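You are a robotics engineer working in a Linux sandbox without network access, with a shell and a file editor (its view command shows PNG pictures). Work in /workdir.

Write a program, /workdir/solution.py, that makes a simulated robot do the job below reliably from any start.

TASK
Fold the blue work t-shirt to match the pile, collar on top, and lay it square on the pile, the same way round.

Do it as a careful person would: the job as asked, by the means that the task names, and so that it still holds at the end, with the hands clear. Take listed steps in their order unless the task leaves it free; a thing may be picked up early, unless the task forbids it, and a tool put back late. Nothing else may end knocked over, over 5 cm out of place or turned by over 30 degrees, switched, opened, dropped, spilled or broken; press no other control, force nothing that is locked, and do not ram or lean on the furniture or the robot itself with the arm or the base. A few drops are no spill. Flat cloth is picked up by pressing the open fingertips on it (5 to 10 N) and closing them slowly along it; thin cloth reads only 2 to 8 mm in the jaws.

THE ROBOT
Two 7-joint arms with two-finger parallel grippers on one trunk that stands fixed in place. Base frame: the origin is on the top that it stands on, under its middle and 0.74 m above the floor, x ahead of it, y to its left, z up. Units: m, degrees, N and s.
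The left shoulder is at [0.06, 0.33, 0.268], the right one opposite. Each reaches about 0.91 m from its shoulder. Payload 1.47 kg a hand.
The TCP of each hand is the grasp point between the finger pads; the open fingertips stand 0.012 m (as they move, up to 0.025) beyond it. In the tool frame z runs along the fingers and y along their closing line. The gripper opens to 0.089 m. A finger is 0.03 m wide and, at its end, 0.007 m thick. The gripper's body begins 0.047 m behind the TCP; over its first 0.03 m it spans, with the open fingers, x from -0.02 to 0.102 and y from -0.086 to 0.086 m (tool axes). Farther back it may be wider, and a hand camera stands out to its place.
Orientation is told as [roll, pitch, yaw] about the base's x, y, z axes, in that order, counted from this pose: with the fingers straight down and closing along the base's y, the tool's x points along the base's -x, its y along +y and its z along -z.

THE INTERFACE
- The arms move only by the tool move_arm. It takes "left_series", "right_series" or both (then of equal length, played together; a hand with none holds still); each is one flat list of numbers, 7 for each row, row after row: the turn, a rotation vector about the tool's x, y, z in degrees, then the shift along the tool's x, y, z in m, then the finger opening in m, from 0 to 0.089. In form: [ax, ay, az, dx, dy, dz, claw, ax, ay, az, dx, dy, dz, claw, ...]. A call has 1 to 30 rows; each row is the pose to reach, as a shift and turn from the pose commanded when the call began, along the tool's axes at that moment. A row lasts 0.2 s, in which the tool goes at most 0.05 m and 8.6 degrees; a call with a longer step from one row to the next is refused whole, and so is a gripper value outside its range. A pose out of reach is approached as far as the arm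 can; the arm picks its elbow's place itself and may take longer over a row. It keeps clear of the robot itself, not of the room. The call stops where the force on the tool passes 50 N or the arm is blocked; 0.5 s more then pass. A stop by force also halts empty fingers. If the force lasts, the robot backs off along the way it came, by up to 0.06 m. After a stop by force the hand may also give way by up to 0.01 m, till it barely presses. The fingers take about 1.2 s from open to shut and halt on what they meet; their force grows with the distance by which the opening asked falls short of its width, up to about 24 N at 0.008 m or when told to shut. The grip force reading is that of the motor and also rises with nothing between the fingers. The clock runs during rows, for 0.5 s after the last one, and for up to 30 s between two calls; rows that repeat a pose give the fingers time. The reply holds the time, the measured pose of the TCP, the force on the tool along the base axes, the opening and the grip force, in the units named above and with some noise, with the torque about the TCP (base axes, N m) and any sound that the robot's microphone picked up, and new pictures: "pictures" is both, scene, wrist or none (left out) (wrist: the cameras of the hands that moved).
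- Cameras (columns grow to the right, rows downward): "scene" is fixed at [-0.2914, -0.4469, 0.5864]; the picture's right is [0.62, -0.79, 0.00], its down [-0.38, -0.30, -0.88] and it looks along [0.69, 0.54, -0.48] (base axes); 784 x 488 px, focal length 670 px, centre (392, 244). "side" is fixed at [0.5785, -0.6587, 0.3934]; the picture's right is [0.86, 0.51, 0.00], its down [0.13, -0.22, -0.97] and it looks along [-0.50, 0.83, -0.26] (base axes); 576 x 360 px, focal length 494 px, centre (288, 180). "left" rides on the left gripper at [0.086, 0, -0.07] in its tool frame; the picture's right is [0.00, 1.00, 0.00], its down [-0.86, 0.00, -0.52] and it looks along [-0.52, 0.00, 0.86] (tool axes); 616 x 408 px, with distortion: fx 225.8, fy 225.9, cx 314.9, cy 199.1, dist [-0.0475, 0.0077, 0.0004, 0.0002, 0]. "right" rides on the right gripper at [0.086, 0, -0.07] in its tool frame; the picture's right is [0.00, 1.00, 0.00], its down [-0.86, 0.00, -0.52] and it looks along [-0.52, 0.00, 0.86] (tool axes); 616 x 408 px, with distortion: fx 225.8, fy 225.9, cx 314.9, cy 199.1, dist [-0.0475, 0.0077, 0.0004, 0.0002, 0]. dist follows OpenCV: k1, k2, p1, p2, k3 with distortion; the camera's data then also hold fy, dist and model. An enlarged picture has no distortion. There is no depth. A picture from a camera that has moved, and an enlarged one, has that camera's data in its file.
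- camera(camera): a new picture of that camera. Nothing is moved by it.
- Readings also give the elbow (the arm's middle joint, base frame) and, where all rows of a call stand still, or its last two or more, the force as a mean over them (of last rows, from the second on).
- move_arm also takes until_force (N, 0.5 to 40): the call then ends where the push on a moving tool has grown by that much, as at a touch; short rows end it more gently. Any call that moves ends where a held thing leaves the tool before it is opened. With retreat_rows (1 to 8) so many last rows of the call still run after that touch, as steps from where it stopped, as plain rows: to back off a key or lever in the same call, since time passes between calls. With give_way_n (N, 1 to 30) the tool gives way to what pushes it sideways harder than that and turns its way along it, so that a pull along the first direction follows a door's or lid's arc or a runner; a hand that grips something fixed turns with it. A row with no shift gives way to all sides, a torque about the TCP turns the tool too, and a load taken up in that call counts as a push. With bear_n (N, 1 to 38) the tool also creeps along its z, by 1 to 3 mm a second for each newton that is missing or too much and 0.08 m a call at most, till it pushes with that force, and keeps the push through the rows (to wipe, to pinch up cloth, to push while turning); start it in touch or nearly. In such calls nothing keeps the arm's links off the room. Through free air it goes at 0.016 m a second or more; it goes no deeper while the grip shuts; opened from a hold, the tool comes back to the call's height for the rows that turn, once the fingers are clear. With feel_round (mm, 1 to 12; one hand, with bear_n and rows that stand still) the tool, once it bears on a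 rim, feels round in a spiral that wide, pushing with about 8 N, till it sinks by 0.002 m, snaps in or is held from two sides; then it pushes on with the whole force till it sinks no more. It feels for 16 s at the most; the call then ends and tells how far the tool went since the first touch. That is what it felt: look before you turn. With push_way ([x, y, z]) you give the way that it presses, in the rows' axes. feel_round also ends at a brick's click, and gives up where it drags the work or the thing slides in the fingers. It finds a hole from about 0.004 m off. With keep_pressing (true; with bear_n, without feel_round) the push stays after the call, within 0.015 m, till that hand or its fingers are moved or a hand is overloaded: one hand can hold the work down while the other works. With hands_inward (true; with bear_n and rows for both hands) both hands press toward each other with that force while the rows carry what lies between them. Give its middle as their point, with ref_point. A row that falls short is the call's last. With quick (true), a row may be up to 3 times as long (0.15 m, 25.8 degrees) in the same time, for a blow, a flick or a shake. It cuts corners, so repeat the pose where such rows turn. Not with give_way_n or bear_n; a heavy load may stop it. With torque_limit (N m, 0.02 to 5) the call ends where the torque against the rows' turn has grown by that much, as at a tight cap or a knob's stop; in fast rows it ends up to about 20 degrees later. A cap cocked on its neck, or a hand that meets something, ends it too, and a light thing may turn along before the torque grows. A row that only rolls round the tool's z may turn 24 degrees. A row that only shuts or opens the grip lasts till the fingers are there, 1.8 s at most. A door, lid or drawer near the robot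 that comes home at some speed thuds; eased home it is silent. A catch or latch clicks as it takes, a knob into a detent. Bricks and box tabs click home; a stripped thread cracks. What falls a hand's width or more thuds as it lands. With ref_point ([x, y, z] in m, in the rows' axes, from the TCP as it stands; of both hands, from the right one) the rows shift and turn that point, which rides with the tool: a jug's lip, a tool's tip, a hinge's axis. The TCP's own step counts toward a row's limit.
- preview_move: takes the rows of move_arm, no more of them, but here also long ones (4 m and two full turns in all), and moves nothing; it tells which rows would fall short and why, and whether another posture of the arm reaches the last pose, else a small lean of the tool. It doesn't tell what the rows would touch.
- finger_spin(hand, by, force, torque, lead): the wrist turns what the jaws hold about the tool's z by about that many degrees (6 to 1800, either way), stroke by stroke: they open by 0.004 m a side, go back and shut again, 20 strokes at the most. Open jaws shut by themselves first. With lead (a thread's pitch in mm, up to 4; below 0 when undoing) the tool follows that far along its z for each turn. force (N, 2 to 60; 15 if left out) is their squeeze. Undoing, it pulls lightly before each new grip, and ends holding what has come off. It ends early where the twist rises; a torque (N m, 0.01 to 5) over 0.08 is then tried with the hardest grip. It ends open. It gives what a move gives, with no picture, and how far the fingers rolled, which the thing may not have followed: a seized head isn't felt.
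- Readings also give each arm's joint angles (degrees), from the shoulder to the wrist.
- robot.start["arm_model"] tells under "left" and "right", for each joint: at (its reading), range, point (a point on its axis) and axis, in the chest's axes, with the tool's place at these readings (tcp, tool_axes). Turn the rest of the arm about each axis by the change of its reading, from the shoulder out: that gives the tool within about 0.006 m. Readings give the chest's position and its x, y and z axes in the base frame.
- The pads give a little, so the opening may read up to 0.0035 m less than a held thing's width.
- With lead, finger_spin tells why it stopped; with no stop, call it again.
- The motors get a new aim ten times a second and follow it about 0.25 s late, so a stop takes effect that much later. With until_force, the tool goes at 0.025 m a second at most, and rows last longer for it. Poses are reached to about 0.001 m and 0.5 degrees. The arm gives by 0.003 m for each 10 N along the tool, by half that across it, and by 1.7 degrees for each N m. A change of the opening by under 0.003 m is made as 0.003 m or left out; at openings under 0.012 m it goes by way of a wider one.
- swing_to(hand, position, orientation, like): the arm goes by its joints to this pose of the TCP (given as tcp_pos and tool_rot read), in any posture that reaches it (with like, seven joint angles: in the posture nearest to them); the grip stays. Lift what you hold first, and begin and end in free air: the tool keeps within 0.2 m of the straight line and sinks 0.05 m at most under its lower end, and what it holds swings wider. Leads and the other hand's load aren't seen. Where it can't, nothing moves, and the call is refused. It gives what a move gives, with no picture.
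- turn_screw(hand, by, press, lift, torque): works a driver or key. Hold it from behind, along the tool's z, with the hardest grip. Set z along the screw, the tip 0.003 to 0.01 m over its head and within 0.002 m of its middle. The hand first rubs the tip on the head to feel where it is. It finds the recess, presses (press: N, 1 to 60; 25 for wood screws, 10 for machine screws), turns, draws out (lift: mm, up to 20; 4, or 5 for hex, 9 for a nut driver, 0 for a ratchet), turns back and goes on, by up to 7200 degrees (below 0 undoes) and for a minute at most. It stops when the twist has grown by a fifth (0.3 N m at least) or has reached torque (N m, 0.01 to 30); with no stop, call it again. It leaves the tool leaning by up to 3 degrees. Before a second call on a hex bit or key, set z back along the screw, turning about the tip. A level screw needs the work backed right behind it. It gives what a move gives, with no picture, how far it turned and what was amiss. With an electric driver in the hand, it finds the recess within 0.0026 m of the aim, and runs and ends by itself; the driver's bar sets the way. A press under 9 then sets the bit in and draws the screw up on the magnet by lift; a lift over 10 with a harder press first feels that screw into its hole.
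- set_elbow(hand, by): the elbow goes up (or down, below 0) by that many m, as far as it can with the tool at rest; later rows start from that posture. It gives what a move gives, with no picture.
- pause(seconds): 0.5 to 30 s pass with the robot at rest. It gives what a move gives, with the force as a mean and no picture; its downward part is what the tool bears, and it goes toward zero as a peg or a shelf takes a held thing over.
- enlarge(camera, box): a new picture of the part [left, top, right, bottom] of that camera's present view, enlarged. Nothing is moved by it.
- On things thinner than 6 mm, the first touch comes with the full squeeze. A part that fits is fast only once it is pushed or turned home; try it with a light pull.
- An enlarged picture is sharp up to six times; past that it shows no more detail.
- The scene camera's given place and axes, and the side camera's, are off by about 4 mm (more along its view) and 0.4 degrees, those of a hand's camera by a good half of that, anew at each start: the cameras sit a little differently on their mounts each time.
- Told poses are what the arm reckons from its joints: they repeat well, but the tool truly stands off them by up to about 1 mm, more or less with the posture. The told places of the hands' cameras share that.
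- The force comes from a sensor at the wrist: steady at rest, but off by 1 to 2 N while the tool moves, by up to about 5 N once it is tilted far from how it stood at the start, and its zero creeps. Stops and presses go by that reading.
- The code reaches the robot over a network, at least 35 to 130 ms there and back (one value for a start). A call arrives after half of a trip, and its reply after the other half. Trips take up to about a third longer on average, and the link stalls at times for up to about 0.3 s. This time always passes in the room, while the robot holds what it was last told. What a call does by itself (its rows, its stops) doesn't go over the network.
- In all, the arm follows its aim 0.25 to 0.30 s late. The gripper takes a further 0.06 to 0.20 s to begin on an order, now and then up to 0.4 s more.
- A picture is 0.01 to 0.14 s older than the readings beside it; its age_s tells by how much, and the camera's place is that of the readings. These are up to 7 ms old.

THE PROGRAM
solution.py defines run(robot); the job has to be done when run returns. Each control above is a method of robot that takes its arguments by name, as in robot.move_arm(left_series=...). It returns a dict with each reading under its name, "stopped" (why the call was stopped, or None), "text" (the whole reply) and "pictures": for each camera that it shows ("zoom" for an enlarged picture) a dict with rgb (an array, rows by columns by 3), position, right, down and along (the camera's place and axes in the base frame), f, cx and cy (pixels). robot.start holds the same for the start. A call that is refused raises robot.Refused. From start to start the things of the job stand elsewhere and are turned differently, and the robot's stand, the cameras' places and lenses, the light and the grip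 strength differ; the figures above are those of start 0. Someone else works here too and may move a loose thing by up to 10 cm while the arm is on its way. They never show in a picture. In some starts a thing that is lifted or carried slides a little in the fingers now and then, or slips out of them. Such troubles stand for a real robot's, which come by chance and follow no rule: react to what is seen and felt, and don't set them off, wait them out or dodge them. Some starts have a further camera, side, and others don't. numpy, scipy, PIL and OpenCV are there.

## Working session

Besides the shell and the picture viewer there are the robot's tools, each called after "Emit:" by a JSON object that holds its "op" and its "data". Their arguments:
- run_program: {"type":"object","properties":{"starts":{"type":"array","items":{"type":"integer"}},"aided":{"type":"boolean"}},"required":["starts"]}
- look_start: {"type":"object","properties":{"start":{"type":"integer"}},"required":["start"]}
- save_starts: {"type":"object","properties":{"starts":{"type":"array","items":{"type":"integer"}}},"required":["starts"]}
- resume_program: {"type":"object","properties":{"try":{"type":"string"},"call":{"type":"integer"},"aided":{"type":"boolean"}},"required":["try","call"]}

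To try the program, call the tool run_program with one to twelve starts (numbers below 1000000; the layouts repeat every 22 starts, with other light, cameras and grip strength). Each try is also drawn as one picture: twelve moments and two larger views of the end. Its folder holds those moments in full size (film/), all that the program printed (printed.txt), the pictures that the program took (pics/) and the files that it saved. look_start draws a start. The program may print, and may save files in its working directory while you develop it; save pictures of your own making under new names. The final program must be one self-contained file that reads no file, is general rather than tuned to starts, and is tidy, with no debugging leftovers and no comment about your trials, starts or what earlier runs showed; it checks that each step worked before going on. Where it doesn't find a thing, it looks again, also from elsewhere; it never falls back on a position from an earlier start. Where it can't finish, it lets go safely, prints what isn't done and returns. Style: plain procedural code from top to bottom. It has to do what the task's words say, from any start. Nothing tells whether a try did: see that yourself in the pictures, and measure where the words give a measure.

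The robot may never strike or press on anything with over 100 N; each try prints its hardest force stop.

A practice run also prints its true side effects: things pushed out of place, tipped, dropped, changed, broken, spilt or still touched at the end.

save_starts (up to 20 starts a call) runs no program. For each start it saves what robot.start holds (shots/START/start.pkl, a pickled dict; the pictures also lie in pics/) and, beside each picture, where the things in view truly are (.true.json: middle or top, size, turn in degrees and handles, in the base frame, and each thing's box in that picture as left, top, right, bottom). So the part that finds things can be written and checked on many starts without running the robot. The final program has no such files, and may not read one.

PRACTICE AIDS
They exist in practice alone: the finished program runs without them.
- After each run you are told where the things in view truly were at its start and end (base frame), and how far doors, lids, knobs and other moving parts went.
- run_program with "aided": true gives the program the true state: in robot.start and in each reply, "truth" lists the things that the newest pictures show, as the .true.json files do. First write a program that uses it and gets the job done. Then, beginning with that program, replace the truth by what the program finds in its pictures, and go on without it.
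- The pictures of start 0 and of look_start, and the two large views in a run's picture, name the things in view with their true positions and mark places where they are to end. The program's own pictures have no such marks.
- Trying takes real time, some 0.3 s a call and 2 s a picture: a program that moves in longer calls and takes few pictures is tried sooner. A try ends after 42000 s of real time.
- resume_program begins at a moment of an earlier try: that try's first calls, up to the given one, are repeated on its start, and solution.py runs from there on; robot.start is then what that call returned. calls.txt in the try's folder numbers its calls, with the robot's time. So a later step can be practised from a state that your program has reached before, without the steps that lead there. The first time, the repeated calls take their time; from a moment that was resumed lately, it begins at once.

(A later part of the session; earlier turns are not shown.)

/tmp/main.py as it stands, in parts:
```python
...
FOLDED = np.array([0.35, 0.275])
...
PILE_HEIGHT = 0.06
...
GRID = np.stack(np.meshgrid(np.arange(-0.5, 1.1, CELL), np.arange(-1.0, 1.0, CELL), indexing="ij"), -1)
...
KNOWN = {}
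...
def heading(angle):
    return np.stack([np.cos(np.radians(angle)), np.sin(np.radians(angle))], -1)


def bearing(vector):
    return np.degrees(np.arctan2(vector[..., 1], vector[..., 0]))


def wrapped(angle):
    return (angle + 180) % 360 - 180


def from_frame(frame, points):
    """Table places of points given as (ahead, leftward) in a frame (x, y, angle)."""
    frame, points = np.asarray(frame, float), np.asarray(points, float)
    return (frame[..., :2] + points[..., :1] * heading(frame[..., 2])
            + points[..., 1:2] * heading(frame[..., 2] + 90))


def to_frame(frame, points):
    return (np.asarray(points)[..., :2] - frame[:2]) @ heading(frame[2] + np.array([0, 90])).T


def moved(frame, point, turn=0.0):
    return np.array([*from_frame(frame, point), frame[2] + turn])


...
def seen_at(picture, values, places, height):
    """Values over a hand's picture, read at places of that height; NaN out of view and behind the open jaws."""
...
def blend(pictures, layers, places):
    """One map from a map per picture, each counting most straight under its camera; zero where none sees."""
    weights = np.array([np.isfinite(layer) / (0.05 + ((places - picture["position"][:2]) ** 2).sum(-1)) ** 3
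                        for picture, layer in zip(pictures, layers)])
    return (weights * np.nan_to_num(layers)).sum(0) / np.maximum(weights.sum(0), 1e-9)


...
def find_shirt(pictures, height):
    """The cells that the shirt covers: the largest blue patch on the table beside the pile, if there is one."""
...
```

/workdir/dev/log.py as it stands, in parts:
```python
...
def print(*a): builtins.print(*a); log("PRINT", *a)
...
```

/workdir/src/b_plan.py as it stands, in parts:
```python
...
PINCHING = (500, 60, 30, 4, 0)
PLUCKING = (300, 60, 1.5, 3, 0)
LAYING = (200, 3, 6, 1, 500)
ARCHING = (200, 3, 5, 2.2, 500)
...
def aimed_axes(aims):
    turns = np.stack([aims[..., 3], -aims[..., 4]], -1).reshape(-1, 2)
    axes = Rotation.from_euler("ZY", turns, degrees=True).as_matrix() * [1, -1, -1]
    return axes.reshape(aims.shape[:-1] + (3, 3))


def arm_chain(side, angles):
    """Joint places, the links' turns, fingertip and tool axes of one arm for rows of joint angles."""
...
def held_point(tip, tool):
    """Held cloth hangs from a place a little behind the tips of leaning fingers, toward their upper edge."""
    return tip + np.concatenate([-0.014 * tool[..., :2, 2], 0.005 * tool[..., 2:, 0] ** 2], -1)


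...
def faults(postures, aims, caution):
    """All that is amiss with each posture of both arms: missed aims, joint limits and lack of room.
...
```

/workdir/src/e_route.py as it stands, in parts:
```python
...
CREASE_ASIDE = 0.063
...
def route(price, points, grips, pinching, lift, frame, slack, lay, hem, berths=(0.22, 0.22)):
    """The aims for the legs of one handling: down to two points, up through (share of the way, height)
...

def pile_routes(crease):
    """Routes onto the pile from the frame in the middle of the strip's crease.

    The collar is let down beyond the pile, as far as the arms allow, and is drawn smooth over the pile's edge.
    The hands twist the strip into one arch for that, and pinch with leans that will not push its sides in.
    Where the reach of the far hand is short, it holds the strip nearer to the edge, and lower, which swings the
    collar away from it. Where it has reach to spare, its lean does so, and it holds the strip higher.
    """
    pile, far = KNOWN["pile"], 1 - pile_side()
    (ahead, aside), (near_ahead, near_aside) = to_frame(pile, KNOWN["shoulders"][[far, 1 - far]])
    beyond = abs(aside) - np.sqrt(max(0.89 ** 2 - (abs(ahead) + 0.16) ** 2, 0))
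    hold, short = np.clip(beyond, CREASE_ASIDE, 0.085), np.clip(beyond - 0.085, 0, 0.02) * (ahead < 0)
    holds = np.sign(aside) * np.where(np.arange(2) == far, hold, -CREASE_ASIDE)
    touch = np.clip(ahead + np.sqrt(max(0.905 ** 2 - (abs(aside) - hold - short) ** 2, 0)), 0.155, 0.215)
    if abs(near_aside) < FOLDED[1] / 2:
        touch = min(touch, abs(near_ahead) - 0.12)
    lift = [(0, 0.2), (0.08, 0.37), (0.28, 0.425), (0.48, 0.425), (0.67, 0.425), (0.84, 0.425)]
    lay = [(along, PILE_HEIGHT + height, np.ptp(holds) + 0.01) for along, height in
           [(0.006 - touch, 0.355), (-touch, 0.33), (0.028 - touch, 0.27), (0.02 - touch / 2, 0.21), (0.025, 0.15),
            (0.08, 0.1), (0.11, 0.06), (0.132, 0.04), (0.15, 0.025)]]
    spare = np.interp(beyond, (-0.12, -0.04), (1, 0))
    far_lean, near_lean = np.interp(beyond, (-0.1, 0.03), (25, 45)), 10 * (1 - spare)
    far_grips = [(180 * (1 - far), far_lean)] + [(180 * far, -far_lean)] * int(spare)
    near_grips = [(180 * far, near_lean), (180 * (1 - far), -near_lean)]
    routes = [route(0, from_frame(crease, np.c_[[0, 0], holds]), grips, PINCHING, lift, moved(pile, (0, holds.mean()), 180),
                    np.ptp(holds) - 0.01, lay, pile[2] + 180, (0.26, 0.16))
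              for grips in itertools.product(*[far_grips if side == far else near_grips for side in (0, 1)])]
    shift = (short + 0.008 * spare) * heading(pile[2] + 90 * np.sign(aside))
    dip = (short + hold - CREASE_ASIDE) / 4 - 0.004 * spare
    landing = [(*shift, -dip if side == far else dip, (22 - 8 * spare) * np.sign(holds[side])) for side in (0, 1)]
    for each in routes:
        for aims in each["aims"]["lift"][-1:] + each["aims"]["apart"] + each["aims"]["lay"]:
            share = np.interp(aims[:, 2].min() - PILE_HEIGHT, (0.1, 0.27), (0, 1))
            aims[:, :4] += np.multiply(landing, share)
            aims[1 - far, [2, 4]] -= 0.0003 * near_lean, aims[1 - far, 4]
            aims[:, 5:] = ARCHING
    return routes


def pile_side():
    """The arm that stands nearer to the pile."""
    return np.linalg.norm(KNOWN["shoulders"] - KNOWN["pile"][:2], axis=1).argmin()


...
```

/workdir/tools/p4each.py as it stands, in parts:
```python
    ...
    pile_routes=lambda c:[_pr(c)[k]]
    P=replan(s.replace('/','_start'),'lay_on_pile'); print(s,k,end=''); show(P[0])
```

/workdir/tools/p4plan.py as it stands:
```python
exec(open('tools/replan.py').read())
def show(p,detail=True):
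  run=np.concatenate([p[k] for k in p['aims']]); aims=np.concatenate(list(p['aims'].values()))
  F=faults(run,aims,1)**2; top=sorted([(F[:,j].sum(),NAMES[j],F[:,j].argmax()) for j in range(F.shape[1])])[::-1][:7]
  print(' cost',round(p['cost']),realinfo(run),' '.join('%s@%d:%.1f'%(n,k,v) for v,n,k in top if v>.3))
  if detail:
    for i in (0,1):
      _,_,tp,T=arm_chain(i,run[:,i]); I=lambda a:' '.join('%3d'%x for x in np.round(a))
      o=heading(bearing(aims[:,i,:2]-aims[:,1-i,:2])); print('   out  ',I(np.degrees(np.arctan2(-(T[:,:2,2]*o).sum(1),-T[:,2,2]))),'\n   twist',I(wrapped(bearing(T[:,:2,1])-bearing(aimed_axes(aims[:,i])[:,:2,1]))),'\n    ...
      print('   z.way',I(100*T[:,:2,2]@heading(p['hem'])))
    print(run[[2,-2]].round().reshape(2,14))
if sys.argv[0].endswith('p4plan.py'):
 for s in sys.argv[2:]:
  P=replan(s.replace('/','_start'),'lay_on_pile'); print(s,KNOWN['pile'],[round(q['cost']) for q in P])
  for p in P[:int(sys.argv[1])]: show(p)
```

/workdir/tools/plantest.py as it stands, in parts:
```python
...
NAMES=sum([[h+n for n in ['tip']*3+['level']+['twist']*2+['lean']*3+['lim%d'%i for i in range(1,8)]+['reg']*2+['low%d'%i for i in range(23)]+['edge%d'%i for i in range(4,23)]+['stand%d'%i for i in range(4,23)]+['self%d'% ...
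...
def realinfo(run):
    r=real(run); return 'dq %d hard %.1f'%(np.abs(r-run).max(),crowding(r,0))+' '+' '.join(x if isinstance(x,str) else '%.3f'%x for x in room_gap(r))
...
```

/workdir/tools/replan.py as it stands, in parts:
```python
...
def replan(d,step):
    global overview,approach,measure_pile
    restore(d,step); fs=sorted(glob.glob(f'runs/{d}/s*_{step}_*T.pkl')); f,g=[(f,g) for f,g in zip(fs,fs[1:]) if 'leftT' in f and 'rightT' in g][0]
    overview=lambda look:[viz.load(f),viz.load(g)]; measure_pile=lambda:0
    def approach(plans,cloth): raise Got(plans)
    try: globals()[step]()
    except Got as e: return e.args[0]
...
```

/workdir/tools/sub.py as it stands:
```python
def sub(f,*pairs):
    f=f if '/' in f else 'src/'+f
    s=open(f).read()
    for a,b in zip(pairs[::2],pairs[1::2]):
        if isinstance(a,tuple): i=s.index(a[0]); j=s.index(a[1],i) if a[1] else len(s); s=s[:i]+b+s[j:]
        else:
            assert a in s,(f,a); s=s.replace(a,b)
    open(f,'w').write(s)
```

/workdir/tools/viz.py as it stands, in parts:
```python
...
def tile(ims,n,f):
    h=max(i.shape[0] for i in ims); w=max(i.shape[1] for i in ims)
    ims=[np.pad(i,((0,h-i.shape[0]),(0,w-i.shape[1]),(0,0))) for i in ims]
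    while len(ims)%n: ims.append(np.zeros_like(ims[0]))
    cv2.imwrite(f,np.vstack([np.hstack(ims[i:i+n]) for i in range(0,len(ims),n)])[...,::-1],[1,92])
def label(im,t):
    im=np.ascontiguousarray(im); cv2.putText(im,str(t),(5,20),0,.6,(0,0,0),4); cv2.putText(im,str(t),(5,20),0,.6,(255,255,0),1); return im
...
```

View /workdir/view/b.jpg

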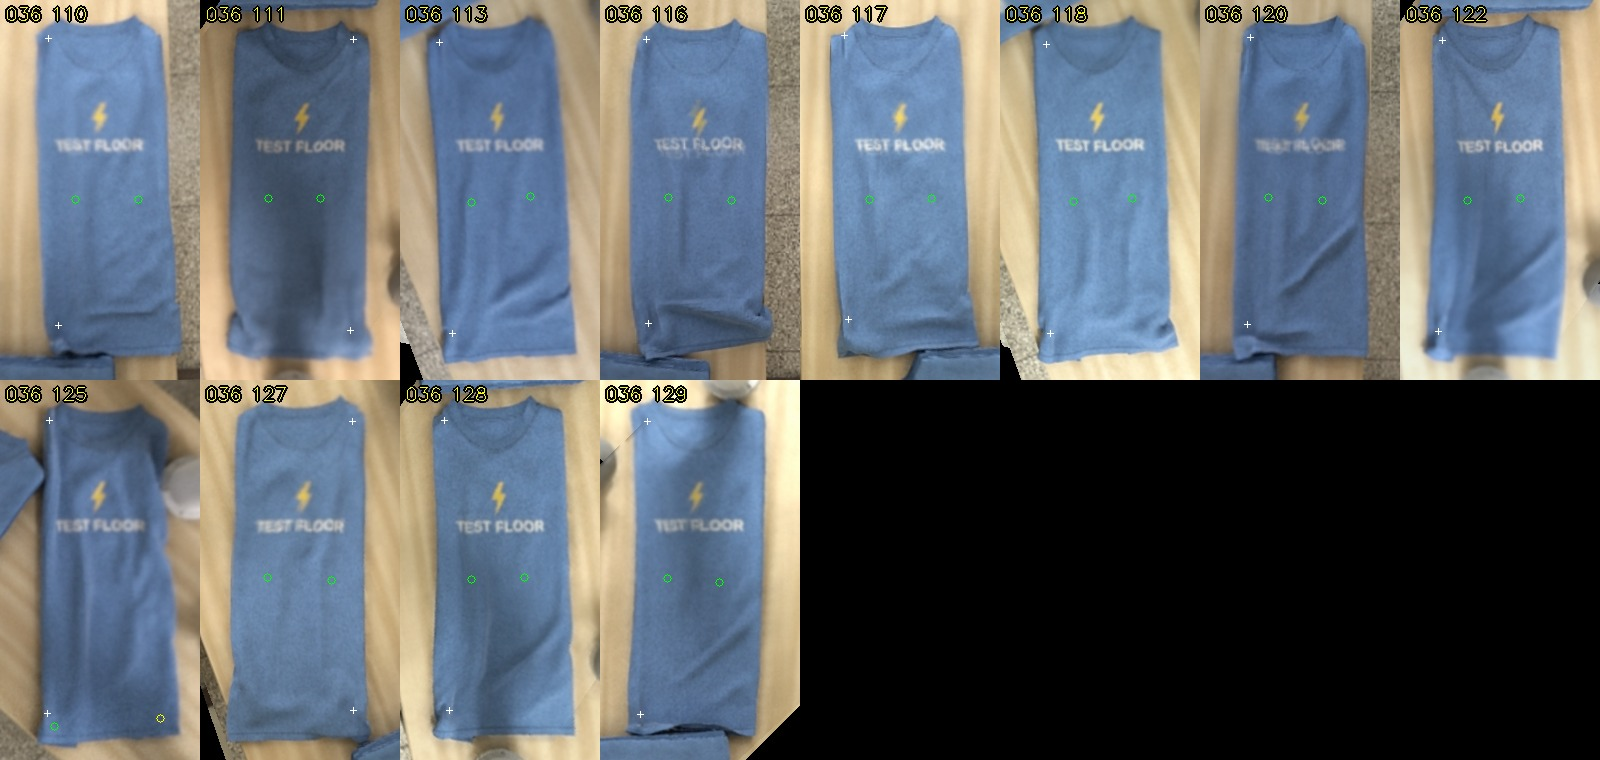

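```bash
cd /workdir && (python3 tools/p4plan.py 1 036/110 036/116 036/120 > /tmp/a.txt &  python3 tools/p4plan.py 1 036/117 036/127 > /tmp/c.txt; wait); cat /tmp/a.txt /tmp/c.txt | grep -v '^ *\[\|z.way'; cat tools/off.py; sed -n 1,40p tools/plantest.py | cut -c1-200
```

```text
036/110 [  0.186  -0.59  177.411] [33, 36, 41, 44]
 cost 33 dq 6 hard 0.0 0.028 0.163 body 0.041 arms 0.016 Rlevel@12:5.9 Rlean@12:4.9 Rlean@9:1.7 Rtwist@12:0.9 Rreg@18:0.8 Rreg@18:0.8 Ltwist@6:0.6
   out    35  36  37  41  35  29  51  52  53  51  48  46  40  39  41  43  45  47  50  52 
   twist   0   0   0   1   1   2   8   0  -4   0   0   0   1   0   0   0   0   0   1   0 
   roll   -3   0   0 -12 -19 -22 -29  -8   1  -1  -1   0   2   1   0   0   0  -1  -2  -2 
   err     0   0   0   2   2   1   6   0   1   0   0   0   0   0   0   0   0   0   0   2
   out    16  12   7  -2   8  13   4   2   9  19  16  16  15   8   5   3   2   2   2   0 
   twist   0   0   0  -1   1   2  -1   0   1   1   3   3   4   1   0   0   0   0   0   0 
   roll    0   0   0  -5 -11  -3   1 -11 -19 -15 -14 -20 -30 -21  -6  -1   0   0   0   5 
   err     4   0   0   3   2   1   1   1   2   1   1   1   2   1   0   0   0   0   0   1
036/116 [  0.192  -0.574 173.879] [27, 34, 42, 58]
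 cost 27 dq 5 hard 0.3 0.034 0.161 body 0.063 arms 0.015 Rreg@18:1.0 Rlevel@16:0.9 Rlean@16:0.7 Ltwist@6:0.6 Llevel@6:0.6 Llean@1:0.5 Llean@1:0.4
   out    37  38  38  39  31  30  49  57  60  52  50  47  44  43  44  45  47  49  52  55 
   twist   0   0   0   2   1   1   8   1  -4   0   0   0   0   0   0   0   0   0   2   0 
   roll   -2   0   0  -8 -17 -20 -30 -11   0  -1  -1  -1   0   0   0   0   0  -1  -3  -3 
   err     0   0   0   1   1   1   5   0   1   1   1   1   0   0   0   0   0   0   0   2
   out    15  11   6  19  20  19  10   3   4   2   1   0   7   8   4   3  -1  -3  -4  -5 
   twist   0   0   0   3   1   1  -1   0   2   0   0   2   3  -3  -2  -1  -1   0   0   0 
   roll    0   0   0   8  -2   0   4  -3  -9  -2   0  -2  -4  -4  -4  -7  -9  -8  -8   2 
   err     3   0   0   2   0   1   1   1   1   0   0   0   0   0   0   0   0   0   0   1
036/120 [   0.141   -0.567 -179.682] [62, 73, 78, 85]
 cost 62 dq 14 hard 0.1 0.037 0.165 body 0.025 arms 0.012 Rlean@2:6.4 Rlevel@11:5.3 Rtwist@10:3.9 Ltwist@12:3.3 Rlean@13:2.4 Llevel@10:2.0 Llean@10:1.6
   out    47  47  47  48  44  41  57  50  51  58  55  52  43  38  40  43  44  44  45  48 
   twist   0   0   0   1   1   1   9  -1  -7  -9 -10 -10 -14  -6  -1  -1   0   0   0   0 
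   roll   -3   0   0  -8 -15 -14 -25  -3   8  13  15  13   2   7   2   1   0   0  -1  -1 
   err     3   0   0   1   2   1   6   1   1   2   1   3   5   2   0   0   0   0   0   2
   out    -5  -6  -6 -13  -1  11   9  10  14  18  16  19  22  20  12   6   2   0  -3   1 
   twist   1   0   0  -1   0   2  -2   0  -1 -13 -14 -11  -2   1   0   0   0   0   0  -1 
   roll   -1   0   0 -10 -11  -7  -1  -6 -15 -19 -19 -23 -23 -12  -3   0   0   0   0   4 
   err     4   0   0   2   3   2   1   1   1   1   1   1   2   1   0   0   0   0   0   4
036/117 [0.226 0.585 1.653] [43, 45, 54, 56]
 cost 43 dq 2 hard 0.0 0.036 0.320 body 0.022 arms 0.023 Rlevel@18:6.6 Rlean@18:4.0 Rlean@9:3.9 Llevel@18:3.5 Rtwist@18:3.1 Llean@18:1.9 Rlean@9:1.9
   out    12  11  13  12   4   4   7   5   2   0  -3  -5  -2   5  15  16  16  17  17  16 
   twist   0   0   0   0   0   0   0   0   2  -1   0   0   0   0   0  -1  -2  -3  -2  -5 
   roll   -2   0   0  -1  -4  -3  -1   0   0   0  -2  -3  -1   3  11  16  16  17  17  30 
   err     1   0   0   0   0   0   0   0   0   4   0   0   0   0   0   0   0   1   0   7
   out    40  42  40  39  41  48  53  61  71  82  75  72  57  45  37  34  33  36  38  40 
   twist  -1   0   0   0   1   1   0  -2  -8  -1   0   0   1   0   1   3   6  11  18  18 
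   roll   -2   0   0  -2 -10  -8  -1   6  10  -3   0   0   0   0  -2 -12 -22 -30 -32 -26 
   err     1   0   0   1   1   0   0   0   1   6   1   1   0   0   0   0   1   1   2  15
036/127 [0.252 0.577 4.314] [31, 32, 36, 41]
 cost 31 dq 1 hard 0.0 0.036 0.234 body 0.025 arms 0.023 Rlean@9:4.0 Rlevel@18:3.1 Llevel@15:2.4 Llean@18:2.3 Rlean@18:2.2 Rlean@18:1.6 Llean@15:1.0
   out     7  10  12   7  -3  -4  -1  -2  -4  -2  -3  -3   0   5  12  15  17  19  19  18 
   twist   0   0   0   0   0   0   0   0   2  -1   0   0   0   0   0   0  -1  -2  -2  -6 
   roll    2   0   0   1   3   4   2   1   1   2   2   3   1  -2 -10 -14 -13 -13 -13 -26 
   err     1   0   0   0   0   0   0   0   0   3   0   0   0   0   0   0   1   1   0   7
   out    42  44  43  40  37  43  48  56  67  81  75  72  57  46  39  35  29  28  30  33 
   twist   0   0   0   0   1   1   0  -1  -7  -3  -1  -1   0   0   0   0   2   4   5   7 
   roll   -3   0   0  -2 -11 -11  -5   1   7  -3   0   0   0   0  -1  -2 -11 -18 -25 -20 
   err     1   0   0   1   0   0   0   0   1   6   1   1   0   0   0   0   1   1   1  10
import sys,time,pickle,os,glob; sys.path.insert(0,'/workdir/tools')
os.environ['OPENBLAS_NUM_THREADS']='1'; os.environ['OMP_NUM_THREADS']='1'
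import viz
exec(''.join(open(f).read() for f in sorted(glob.glob('/workdir/src/*.py'))))
np.set_printoptions(linewidth=200,suppress=True,precision=3)
class _R:
    class Refused(Exception): pass
def start(s=0):
    r=_R(); r.start=pickle.load(open(f'/workdir/shots/{s%22}/start.pkl','rb')); begin(r)
def pics(d,pat): return [viz.load(f) for f in sorted(glob.glob(f'/workdir/runs/{d}/{pat}.pkl'))]
def surveyed(d):
    start(int(d.split('start')[1])); P=pics(d,'s00[1-4]_survey*')
    KNOWN['table']=find_table(P)[0]; KNOWN['space']=find_space(P); KNOWN['pile']=find_pile(P)[0]; return P
exec(open('/workdir/tools/off.py').read())
TR=pickle.load(open('dev/truth.pkl','rb')); start(0)
TA=dict(A=(.138,-.187,90),B=(.303,-.173,135),b=(.236,-.17,135),C=(.26,.185,90),D=(.238,.11,90))
LAY={0:('A',.188,-.59,87),6:('A',.192,-.576,84),10:('A',.142,-.569,91),1:('B',.596,-.427,127),5:('B',.547,-.457,142),9:('B',.641,-.33,134),11:('B',.582,-.392,129),12:('B',.559,-.438,128),15:('b',.558,
2:('C',.234,.57,-94),7:('C',.22,.58,-90),17:('C',.26,.58,-87),3:('D',.36,-.25,96),4:('D',.36,-.254,90),8:('D',.35,-.26,99),13:('D',.36,-.25,83),14:('D',.36,-.23,87),20:('D',.35,-.24,98)}
def setup(s):
    k,x,y,a=LAY[s]; KNOWN['table']=np.array(TA[k],float); KNOWN['pile']=np.array([x,y,wrapped(a+90)],float)
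    KNOWN['space']=find_space(pics('015_start%d'%dict(A=0,B=5,b=16,C=2,D=3)[k],'s00[1-4]_*'))
NAMES=sum([[h+n for n in ['tip']*3+['level']+['twist']*2+['lean']*3+['lim%d'%i for i in range(1,8)]+['reg']*2+['low%d'%i for i in range(23)]+['edge%d'%i for i in range(4,23)]+['stand%d'%i for i in ran
def balls_of(i,q):
    pl,tu,_,_=arm_chain(i,q); return pl[:,RIDES_ON]+np.einsum('nbij,bj->nbi',tu[:,RIDES_ON],KNOWN['arms'][i]['balls'])
def fine(run): return np.concatenate([run[:-1]+t*np.diff(run,axis=0) for t in (0,.25,.5,.75,1)])
def gap(a,ra,b,rb): return (np.linalg.norm(a[:,:,None]-b[:,None],axis=-1)-ra[:,None]-rb).min()
def room_gap(run):
    T=KNOWN['table']; p=to_frame(T,KNOWN['pile'][:2]); su=np.sign(p[0]); sv=np.sign(heading(KNOWN['pile'][2])@heading(T[2]+90))
    r=RADII; w=[];c=[]; BB=[]; st=[]
    for i in (0,1):
        b3=balls_of(i,fine(run)[:,i]); BB.append(b3); b=to_frame(T,b3)*[su,sv]; st+=[gap(b3[:,4:],r[4:],STAND_BALLS[None,:,:3],STAND_BALLS[:,3]),gap(b3[:,11:],r[11:],b3[:,:5],r[:5])]
        w.append((.62-b[...,0]-r).min()); c.append((np.hypot(np.maximum(b[...,0]+.4,0),np.maximum(.38-b[...,1],0))-r).min())
    return round(min(w),3),round(min(c),3),'body',round(min(st),3),'arms',round(gap(BB[0],r,BB[1],r),3)
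def real(run):
    out=[run[0].copy()]
    for a,b in zip(run,run[1:]):
        Q=np.repeat(out[-1][None],4,0)
        for i in (0,1):
            _,_,tp,tl=arm_chain(i,np.array([a[i],b[i]])); q=out[-1][i]; S=Slerp([0,1],Rotation.from_matrix(tl))
            for k,t in enumerate((.25,.5,.75,1)):
                T=S(t).as_matrix(); P=tp[0]+t*(tp[1]-tp[0])
                for _ in range(2):
                    pl,tu,tip,tool=[x[0] for x in arm_chain(i,q[None])]; ax=np.einsum('kij,kj->ki',tu,KNOWN['arms'][i]['axis'])
                    J=np.c_[np.cross(ax,tip-pl),ax].T; q=q+np.degrees(J.T@np.linalg.solve(J@J.T+1e-4*np.eye(6),np.r_[P-tip,Rotation.from_matrix(T@tool.T).as_rotvec()]))
                Q[k,i]=q
        out+=list(Q)
    return np.array(out)[::4]
def realinfo(run):
    r=real(run); return 'dq %d hard %.1f'%(np.abs(r-run).max(),crowding(r,0))+' '+' '.join(x if isinstance(x,str) else '%.3f'%x for x in room_gap(r))
_route=route; route=lambda *a:dict(_route(*a),frame=a[5])
def report(name,routes,tries,verbose=False):
    t=time.process_time(); P=ranked(routes,tries); p=P[0]; run=p['run']; aims=np.concatenate(list(p['aims'].values())); F=faults(run,aims,1)**2
    top=sorted([(F[:,j].sum(),NAMES[j],F[:,j].argmax()) for j in range(F.shape[1])])[::-1][:4]
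```

```bash
cd /workdir && cat tools/firsts.py tools/tops.py | cut -c1-300; python3 tools/firsts.py 2>&1 | tail -30 | cut -c1-200
```

```text
# shirts after the first lay, in the frame of the hem
exec(open('/workdir/tools/off.py').read())
ims=[]; num=lambda s:np.array(re.findall(r'-?\d+\.?\d*',s),float)
step=sys.argv[2] if len(sys.argv)>2 else 'lay_flat'
for d in sorted(sum([glob.glob('runs/'+a) for a in sys.argv[1].split(',')],[])):
    fs=sorted(glob.glob(d+'/s*%s_*T.pkl'%step)); pr=[(f,g) for f,g in zip(fs,fs[1:]) if 'leftT' in f and 'rightT' in g]
    if not pr: continue
    P=list(map(viz.load,pr[0])); KNOWN.update(P[0]['known']); c=find_shirt(P,.004)
    t=[t for p in P for t in p['truth'] or [] if t['name'].startswith('blue')][0]
    oc=np.array(t['own_corners']); a=bearing(oc[0]-oc[1])-90; F=np.array([*t['neck'][:2],a])
    N,mis=find_neck(c,a)
    res=.0025; U=from_frame(F,np.stack(np.meshgrid(np.arange(.1,-.48,-res),np.arange(.37,-.37,-res),indexing='ij'),-1))
    im=np.dstack([blend(P,[seen_at(p,p['rgb'][...,k]*1.,U,.008) for p in P],U) for k in range(3)]); im=np.uint8(np.clip(255*(im/255)**.8,0,255)).copy()
    px=lambda q:np.int32((np.array([.1,.37])-q)/res)[::-1]
    for k,Q in enumerate(t['own_corners']+[t['neck']]): q=px(to_frame(F,Q)); cv2.circle(im,q,2,(255,0,0),-1); cv2.putText(im,'0123N'[k],q+[3,0],0,.4,(255,0,0),1)
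    for q in from_frame(N,mirrored([(0,.074)])): cv2.circle(im,px(to_frame(F,q)),3,(0,255,0),1)
    ims.append(viz.label(im,d[5:].replace('_start',' ')+' m%.1f d%d a%d'%(mis*1000,1000*to_frame(N,t['neck'])[1],wrapped(N[2]-a))))
viz.tile(ims,6,'view/b.jpg')
# one row per run: blended top views at each look
exec(open('/workdir/tools/off.py').read())
rows=[]; res=float(sys.argv[2]) if len(sys.argv)>2 else .003; pat=sys.argv[3] if len(sys.argv)>3 else ''
for d in sorted(sum([glob.glob('runs/'+p) for p in sys.argv[1].split(',')],[])):
    fs=[f for f in sorted(glob.glob(d+'/s*T.pkl')) if 'survey' not in f and re.search(pat,f)]; ims=[]
    for f,g in zip(fs,fs[1:]):
        if 'leftT' in f and 'rightT' in g:
            P=[viz.load(f),viz.load(g)]; KNOWN.update(P[0]['known'])
            c=find_shirt(P,.006); c=np.array([.3,0]) if c is None else (GRID[c].min(0)+GRID[c].max(0))/2
            U=np.stack(np.meshgrid(np.arange(.38,-.38,-res),np.arange(.45,-.45,-res),indexing='ij'),-1)+c
            im=np.dstack([blend(P,[seen_at(p,p['rgb'][...,k]*1.,U,.006) for p in P],U) for k in range(3)])
            im=np.uint8(np.clip(255*(im/255)**.8,0,255)).copy()
            for t in P[0]['truth'] or P[1]['truth'] or []:
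                if t['name'].startswith('blue'):
                    for k,Q in enumerate(t['own_corners']+[t['neck']]):
                        q=np.int32((c+[.38,.45]-Q[:2])/res)[::-1]; cv2.circle(im,q,2,(255,0,0),-1); cv2.putText(im,'0123N'[k],q+[3,0],0,.4,(255,0,0),1)
            ims.append(viz.label(im,d.split('start')[1]+' '+os.path.basename(f)[1:-10]))
    rows.append(ims)
n=int(sys.argv[4]) if len(sys.argv)>4 else 0
if n: viz.tile(sum(rows,[]),n,'view/b.jpg')
else:
    n=max(map(len,rows)); viz.tile(sum([r+[np.zeros((1,1,3),np.uint8)]*(n-len(r)) for r in rows],[]),n,'view/b.jpg')
Traceback (most recent call last):
  File "/workdir/tools/firsts.py", line 5, in <module>
    for d in sorted(sum([glob.glob('runs/'+a) for a in sys.argv[1].split(',')],[])):
                                                       ~~~~~~~~^^^
IndexError: list index out of range
```

```bash
cd /workdir && cat > tools/begins.py <<'E'
# the shirt as first seen, one run per layout
exec(open('/workdir/tools/off.py').read())
ims=[]; res=.003; best={}
for d in sorted(glob.glob('runs/0[23]*')):
    fs=sorted(glob.glob(d+'/s*open_hem_*T.pkl'))[:2]
    if len(fs)==2: best[int(d.split('start')[1])%22]=(d,fs)
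for s,(d,fs) in sorted(best.items()):
    P=list(map(viz.load,fs)); KNOWN.update(P[0]['known']); cl=find_shirt(P,.012); c=(GRID[cl].min(0)+GRID[cl].max(0))/2
    U=np.stack(np.meshgrid(np.arange(.33,-.33,-res),np.arange(.42,-.42,-res),indexing='ij'),-1)+c
    im=np.dstack([blend(P,[seen_at(p,p['rgb'][...,k]*1.,U,.012) for p in P],U) for k in range(3)])
    im=np.uint8(np.clip(255*(im/255)**.8,0,255)).copy()
    ims.append(viz.label(im,'%d %s pile %d'%(s,d[5:],KNOWN['pile'][2])))
viz.tile(ims,6,'view/b.jpg')
E
python3 tools/begins.py
```

```text
(no output)
```

View /workdir/view/b.jpg

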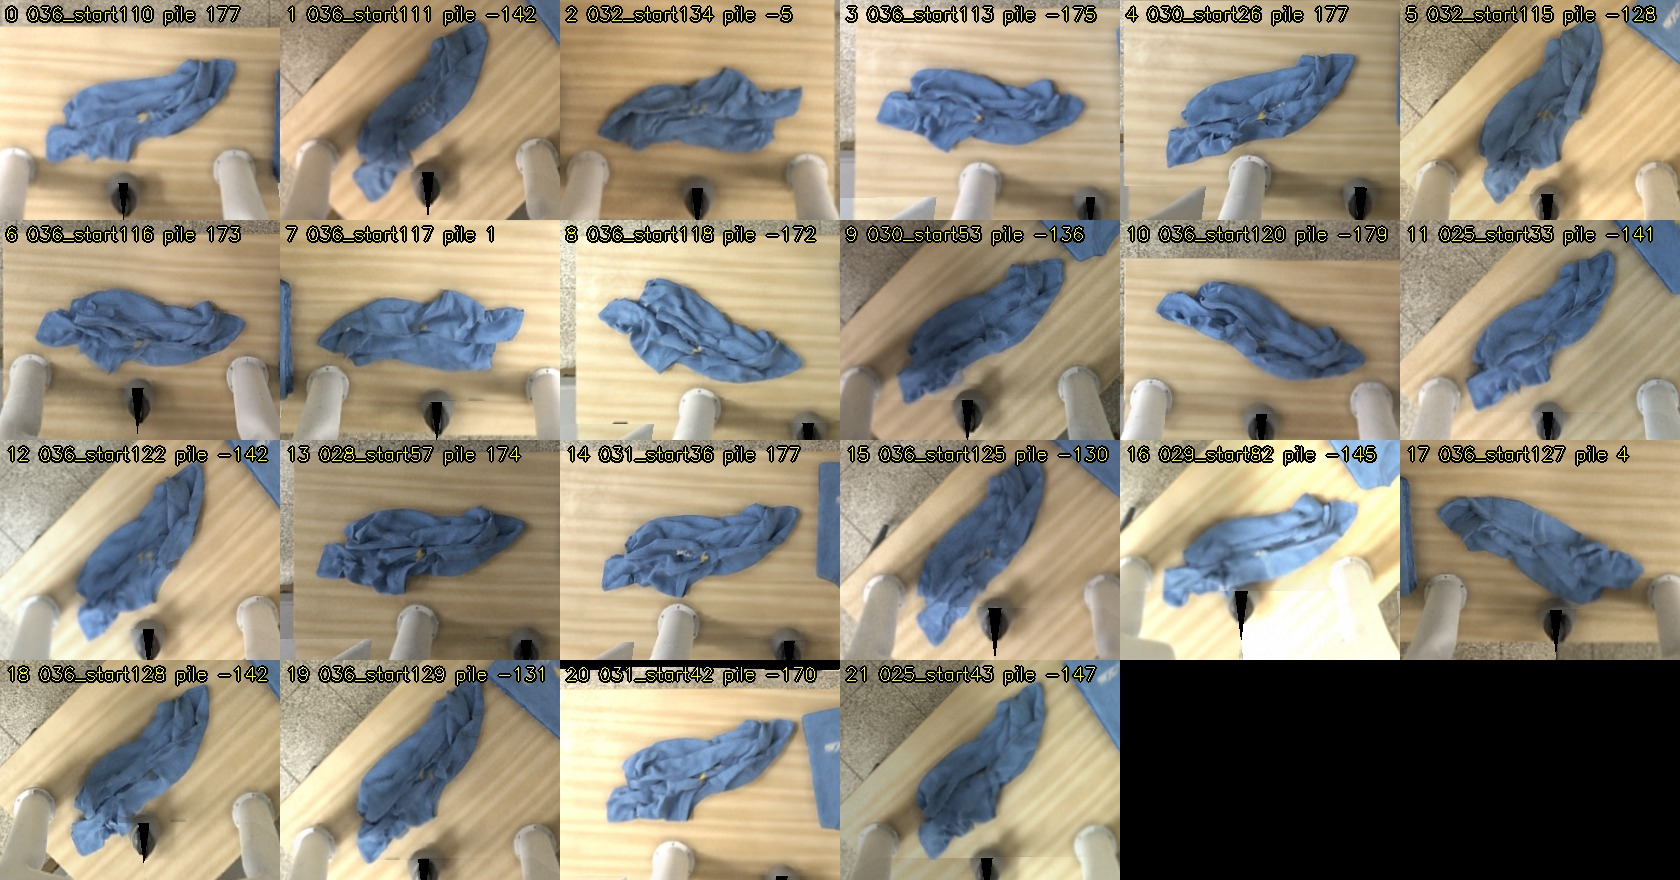

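```bash
cd /workdir
cp -r src /tmp/src036; python3 - <<'E'
import sys; sys.path.insert(0,'tools')
from sub import sub
sub('b_plan.py','PLUCKING =','HALVING = (500, 60, 30, 10, 0)\nPLUCKING =')
sub('e_route.py',('def pile_routes','def pile_side'),'''def pile_routes(crease):
    """Routes onto the pile from the frame in the middle of the strip's crease.

    The collar is let down beyond the pile, as far as the arms allow, and is drawn smooth over the pile's edge.
    The hands twist the strip into one arch for that. A hand that leans outward more than it did at the pinch pushes
    its side in. So the hand that must lean does so from the start, and the other rights itself on the way.
    Where the reach of the far hand is short, it holds the strip nearer to the edge, lower and with a growing lean,
    which swings the collar away from it.
    """
    pile, far = KNOWN["pile"], 1 - pile_side()
    (ahead, aside), (near_ahead, near_aside) = to_frame(pile, KNOWN["shoulders"][[far, 1 - far]])
    beyond = abs(aside) - np.sqrt(max(0.89 ** 2 - (abs(ahead) + 0.16) ** 2, 0))
    wider, short = np.clip(beyond - CREASE_ASIDE, 0, 0.02), np.clip(beyond - CREASE_ASIDE - 0.02, 0, 0.02) * (ahead < 0)
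    holds = np.sign(aside) * np.where(np.arange(2) == far, CREASE_ASIDE + wider, -CREASE_ASIDE)
    touch = np.clip(ahead + np.sqrt(max(0.905 ** 2 - (abs(aside - holds[far]) - short) ** 2, 0)), 0.155, 0.215)
    if abs(near_aside) < FOLDED[1] / 2:
        touch = min(touch, abs(near_ahead) - 0.12)
    lift = [(0, 0.2), (0.08, 0.37), (0.28, 0.425), (0.48, 0.425), (0.67, 0.425), (0.84, 0.425)]
    lay = [(along, PILE_HEIGHT + height, np.ptp(holds) + 0.01) for along, height in
           [(0.006 - touch, 0.355), (-touch, 0.33), (0.028 - touch, 0.27), (0.02 - touch / 2, 0.21), (0.025, 0.15),
            (0.08, 0.1), (0.11, 0.06), (0.132, 0.04), (0.15, 0.025)]]
    lean, growth, slight = np.interp(beyond, (-0.1, 0.03), (25, 45)), 500 * wider, SLIGHT
    shift, dip = short * heading(pile[2] + 90 * np.sign(aside)), (short + wider) / 4
    landing = [(*shift, -dip if side == far else dip, 22 * np.sign(holds[side])) for side in (0, 1)]
    routes = []
    for leaning, *senses in itertools.product([far, 1 - far][:1 + (beyond < -0.1)], (1, -1), (1, -1)):
        if lean > 30 and senses[leaning] < 0:
            continue
        leans, landing_leans = (np.where(np.arange(2) == leaning, *pair) for pair in [(lean - growth, slight), (lean, 0)])
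        grips = [(180 * (side != (senses[side] > 0)), senses[side] * leans[side]) for side in (0, 1)]
        routes.append(route(0, from_frame(crease, np.c_[[0, 0], holds]), grips, HALVING, lift, moved(pile, (0, holds.mean()), 180),
                            np.ptp(holds) - 0.01, lay, pile[2] + 180, (0.26, 0.16)))
        for aims in routes[-1]["aims"]["lift"][-1:] + routes[-1]["aims"]["apart"] + routes[-1]["aims"]["lay"]:
            aims[:, :4] += np.multiply(landing, np.interp(aims[:, 2].min() - PILE_HEIGHT, (0.1, 0.27), (0, 1)))
            aims[:, 4] = senses * landing_leans
            aims[1 - leaning, 2] -= 0.017 * np.sin(np.radians(slight))
            aims[:, 5:] = ARCHING
    return routes


SLIGHT = 10


''')
E
cat > tools/p4brief.py <<'E'
# leans and twists of P4 plans: p4brief.py [python statement] runs...
exec(open('tools/replan.py').read())
def brief(p):
  run=p['run']; aims=np.concatenate(list(p['aims'].values()))
  F=faults(run,aims,1)**2; top=sorted([(F[:,j].sum(),NAMES[j],F[:,j].argmax()) for j in range(F.shape[1])])[::-1][:4]
  print(' cost',round(p['cost']),realinfo(run),' '.join('%s@%d:%.1f'%(n,k,v) for v,n,k in top if v>1))
  for i in (0,1):
      _,_,tp,T=arm_chain(i,run[:,i]); I=lambda a:' '.join('%3d'%x for x in np.round(a)); K=[11,12,13,14,18]
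      o=heading(bearing(aims[:,i,:2]-aims[:,1-i,:2])); out=np.degrees(np.arctan2(-(T[:,:2,2]*o).sum(1),-T[:,2,2]))
      print('   ','near' if i==pile_side() else 'far ','want %3d'%aims[2,i,4],'pinch',I(out[2:3]),'| out',I(out[K]),'| twist',I(wrapped(bearing(T[:,:2,1])-bearing(aimed_axes(aims[:,i])[:,:2,1]))[K]),'| roll',I(np.degrees(np.arcsin(T[K,2,1]))),'| err',I([1000*np.linalg.norm(held_point(tp,T)-aims[:,i,:3],axis=1)[K].max()]))
exec(sys.argv[1])
for s in sys.argv[2:]:
  P=replan(s.replace('/','_start'),'lay_on_pile'); print(s,[round(q['cost']) for q in P],end=''); brief(P[0])
E
python3 - <<'E'
# check the grips against the old ones
for far in (0,1):
    print(far,'old far',(180*(1-far),1),(180*far,-1),'old near',(180*far,1),(180*(1-far),-1),'new',[(side,s,180*(side!=(s>0))) for side in (far,1-far) for s in (1,-1)])
E
(python3 tools/p4brief.py pass 036/113 036/118 036/120 036/110 > /tmp/a.txt &  python3 tools/p4brief.py 'SLIGHT=20' 036/120 036/110 036/116 > /tmp/c.txt; wait); cat /tmp/a.txt /tmp/c.txt
```

```text
0 old far (180, 1) (0, -1) old near (0, 1) (180, -1) new [(0, 1, 180), (0, -1, 0), (1, 1, 0), (1, -1, 180)]
1 old far (0, 1) (180, -1) old near (180, 1) (0, -1) new [(1, 1, 0), (1, -1, 180), (0, 1, 180), (0, -1, 0)]
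036/113 [17, 20, 20, 22] cost 17 dq 2 hard 0.0 0.037 0.059 body 0.062 arms 0.018 Llean@2:5.0 Llean@2:1.0
    far  want -10 pinch  -1 | out   5   0  -1  -1   1 | twist   0   0   0   0   0 | roll   1   0  -1   0   0 | err   0
    near want -25 pinch  25 | out  12  13  16  19  16 | twist   1   0   0   0   0 | roll   6   6   2   0 -11 | err   1
036/118 [17, 20, 20, 32] cost 17 dq 3 hard 0.0 0.036 0.059 body 0.056 arms 0.019 Llean@2:4.4 Rlean@11:1.4 Llean@9:1.3
    far  want -10 pinch   0 | out   7   2  -1  -1   1 | twist   0   0   0   0   0 | roll   1   0   0   0   0 | err   0
    near want -25 pinch  25 | out   9  10  13  16  20 | twist   0   0   0   0   0 | roll   7   7   3   0  -3 | err   0
036/120 [80, 91, 101, 102] cost 80 dq 13 hard 0.1 0.014 0.163 body 0.024 arms 0.012 Rlevel@12:10.0 Rlean@12:8.3 Llevel@12:3.9 Redge5@12:3.7
    far  want  45 pinch  47 | out  53  44  38  39  45 | twist -10   3   0  -3   0 | roll  19  20  10   1  -1 | err   5
    near want  10 pinch  10 | out  24  24  15  11   3 | twist   1  14   4   1   0 | roll -28 -39 -30 -14  -1 | err   3
036/110 [26, 36, 40, 95] cost 26 dq 2 hard 0.0 0.035 0.163 body 0.042 arms 0.013 Llean@9:1.5 Rlevel@12:1.4 Rlean@12:1.4 Rreg@18:1.0
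    far  want  35 pinch  37 | out  57  48  43  43  52 | twist  -1   0   0   0   2 | roll  -1   0   0   0  -3 | err   0
    near want  10 pinch  10 | out   9   7   4   2   2 | twist   4   7   0  -1   0 | roll  -8 -16  -9  -3  -1 | err   1
036/120 [115, 119, 152, 196] cost 115 dq 19 hard 2.6 0.006 0.159 body 0.016 arms 0.002 Rlevel@12:10.3 Rlean@12:9.5 Rtwist@12:4.3 Ltwist@9:4.1
    far  want  45 pinch  45 | out  58  44  38  37  44 | twist -13   3   0  -3   0 | roll  15  19  10  -1  -1 | err   5
    near want  20 pinch  14 | out  24  24  15  11   4 | twist   1  14   4  -1   0 | roll -29 -38 -30 -14  -1 | err   3
036/110 [48, 57, 59, 69] cost 48 dq 9 hard 2.7 0.030 0.163 body 0.020 arms 0.013 Rlean@2:1.6 Rreg@18:1.1
    far  want  35 pinch  36 | out  53  47  44  44  52 | twist   0   0   0   0   2 | roll  -1   0   0   0  -3 | err   0
    near want  20 pinch  15 | out   2   6   3   1  -2 | twist   2   2  -2  -2   0 | roll  -3  -5  -3  -3  -9 | err   0
036/116 [42, 70, 98, 163] cost 42 dq 6 hard 0.0 0.032 0.164 body 0.042 arms 0.012 Rlevel@16:2.5 stretch@7:2.1 Rlean@2:1.8 Llean@9:1.6
    far  want  35 pinch  35 | out  58  48  42  44  52 | twist  -1  -1  -1   0   2 | roll  -1  -1   0   0  -4 | err   0
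    near want  20 pinch  16 | out   4   7   5   3 -12 | twist  -1  -1  -3  -4  -1 | roll   1  -1  -6  -8 -10 | err   1
```

```bash
cd /workdir && grep -A200 'PRINT.*evenly' runs/036_start125/log.txt | grep -E 'PRINT|STOP|plans|!!|REFUSED|pinched|inside' | cut -c1-260; sed -n '135,150p' runs/036_start125/calls.txt | cut -c1-200
```

```text
[92 237] PRINT Setback in lay_on_pile: the sides are not folded evenly
[94 237]  plans 4 11.5s [31, 32, 36, 37] price 17 45.0 [ 0.237  0.253  0.537 -0.047]
[98 262]   !! preview_move every row is in reach 
[102 268]  pinched [0.159 0.127 0.005] [0.371 0.125 0.005] [3.2 6.7]
[116 296] PRINT Setback in fold_sides: the hem does not lie open
[118 296]   just_inside [[ 0.218 -0.177] [ 0.052 -0.033]]
[118 296]  plans 9 65.2s [141, 142, 157, 158] price 44 40.0 [ 0.037  0.081  0.359 -0.302]
[122 335]   !! preview_move every row is in reach 
[125 337] STOPPED move_arm stopped in row 8 (left hand): the arm was blocked (arm near the robot's body); the commanded pose is now the measured one [ 76.  33.   3. 105.  16.  89.  16.] [ 14.  -5.  16. 151.  16.  66.  13.]
[125 337] PRINT Setback in open_hem: a move was stopped: stopped in row 8 (left hand): the arm was blocked (arm near the robot's body); the commanded pose is now the measured one
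[126 338]   !! move_arm left hand out of reach, approached as far as the arm can row 1 (row 1: the arm would meet the robot's body; short by 0.015 m and 3.0 degrees)
[133 348]   just_inside [[ 0.218 -0.177] [ 0.052 -0.032]]
[133 348]  plans 9 58.3s [142, 143, 144, 146] price 44 40.0 [ 0.037  0.081  0.359 -0.302]
[137 388]   !! preview_move left hand would fall short row 2 (row 2: the arm would meet the robot's body; short by 0.024 m and 5.0 degrees; another posture of the arm reaches the last pose)
[142 402]   !! preview_move left hand would fall short row 2 (row 2: the arm would meet the robot's body; short by 0.023 m and 5.0 degrees; another posture of the arm reaches the last pose)
[147 416]   !! preview_move left hand would fall short row 2 (row 2: the arm would meet the robot's body; short by 0.025 m and 4.0 degrees; another posture of the arm reaches the last pose)
[152 430]   !! preview_move left hand would fall short row 2 (row 2: the arm would meet the robot's body; short by 0.025 m and 4.0 degrees; another posture of the arm reaches the last pose)
[152 430] PRINT Setback in open_hem: the arms do not reach
[157 440]   just_inside [[ 0.217 -0.177] [ 0.053 -0.032]]
[157 440]  plans 9 52.9s [141, 142, 142, 143] price 44 40.0 [ 0.037  0.081  0.359 -0.302]
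[161 479]   !! preview_move left hand would fall short row 2 (row 2: the arm would meet the robot's body; short by 0.023 m and 5.0 degrees; another posture of the arm reaches the last pose)
[166 492]   !! preview_move left hand would fall short row 2 (row 2: the arm would meet the robot's body; short by 0.024 m and 4.0 degrees; another posture of the arm reaches the last pose)
[171 505]   !! preview_move left hand would fall short row 2 (row 2: the arm would meet the robot's body; short by 0.022 m and 3.0 degrees; another posture of the arm reaches the last pose)
[176 519]   !! preview_move left hand would fall short row 2 (row 2: the arm would meet the robot's body; short by 0.022 m and 8.0 degrees; another posture of the arm reaches the last pose)
[176 519] PRINT Setback in open_hem: the arms do not reach
[181 528]   just_inside [[ 0.218 -0.177] [ 0.051 -0.032]]
[181 528]  plans 9 52.4s [147, 149, 151, 152] price 44 40.0 [ 0.037  0.081  0.359 -0.302]
[185 565]   !! preview_move left hand would fall short row 2 (row 2: the arm would meet the robot's body; short by 0.024 m and 4.0 degrees; another posture of the arm reaches the last pose)
[190 579]   !! preview_move left hand would fall short row 2 (row 2: the arm would meet the robot's body; short by 0.023 m and 5.0 degrees; another posture of the arm reaches the last pose)
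[195 592]   !! preview_move every row is in reach 
[198 595] STOPPED move_arm stopped in row 9 (left hand): the arm was blocked (arm near the robot's body); the commanded pose is now the measured one [ 90.  28. -11. 110.  20.  84.  12.] [ 16. -10.  17. 154.  16.  63.  13.]
[198 595] PRINT Setback in open_hem: a move was stopped: stopped in row 9 (left hand): the arm was blocked (arm near the robot's body); the commanded pose is now the measured one
[199 596]   !! move_arm left hand out of reach, approached as far as the arm can row 1 (row 1: the arm would meet the robot's body; short by 0.013 m and 1.0 degrees)
[206 606]   just_inside [[ 0.217 -0.177] [ 0.053 -0.033]]
[206 606]  plans 9 58.5s [142, 142, 144, 145] price 44 40.0 [ 0.037  0.081  0.359 -0.302]
[210 645]   !! preview_move every row is in reach 
[213 647] STOPPED move_arm stopped in row 8 (left hand): the arm was blocked (arm near the robot's body); the commanded pose is now the measured one [ 52.  35.  31. 108.   2.  85.  26.] [ 88. -20. -59. 156.  -4.  60.  34.]
[213 647] PRINT Setback in open_hem: a move was stopped: stopped in row 8 (left hand): the arm was blocked (arm near the robot's body); the commanded pose is now the measured one
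[214 648]   !! move_arm left hand out of reach, approached as far as the arm can row 1 (row 1: the arm would meet the robot's body; short by 0.015 m and 2.0 degrees)
[217 655] PRINT Not done: Hang the shirt from its sleeves and lay it down with its hem open. Hang the shirt from its hem and lay it down flat. Fold both sides of the shirt under it. Halve the shirt and lay it on the pile. Check that the folded shirt lies squar
135 382.1 s swing_to
136 387.5 s move_arm
137 387.6 s preview_move
138 393.1 s move_arm
139 395.7 s swing_to
140 396.6 s swing_to
141 402.1 s move_arm
142 402.2 s preview_move
143 407.5 s move_arm
144 408.8 s swing_to
145 411.0 s swing_to
146 415.8 s move_arm
147 415.8 s preview_move
148 420.8 s move_arm
149 423.7 s swing_to
150 425.3 s swing_to
```

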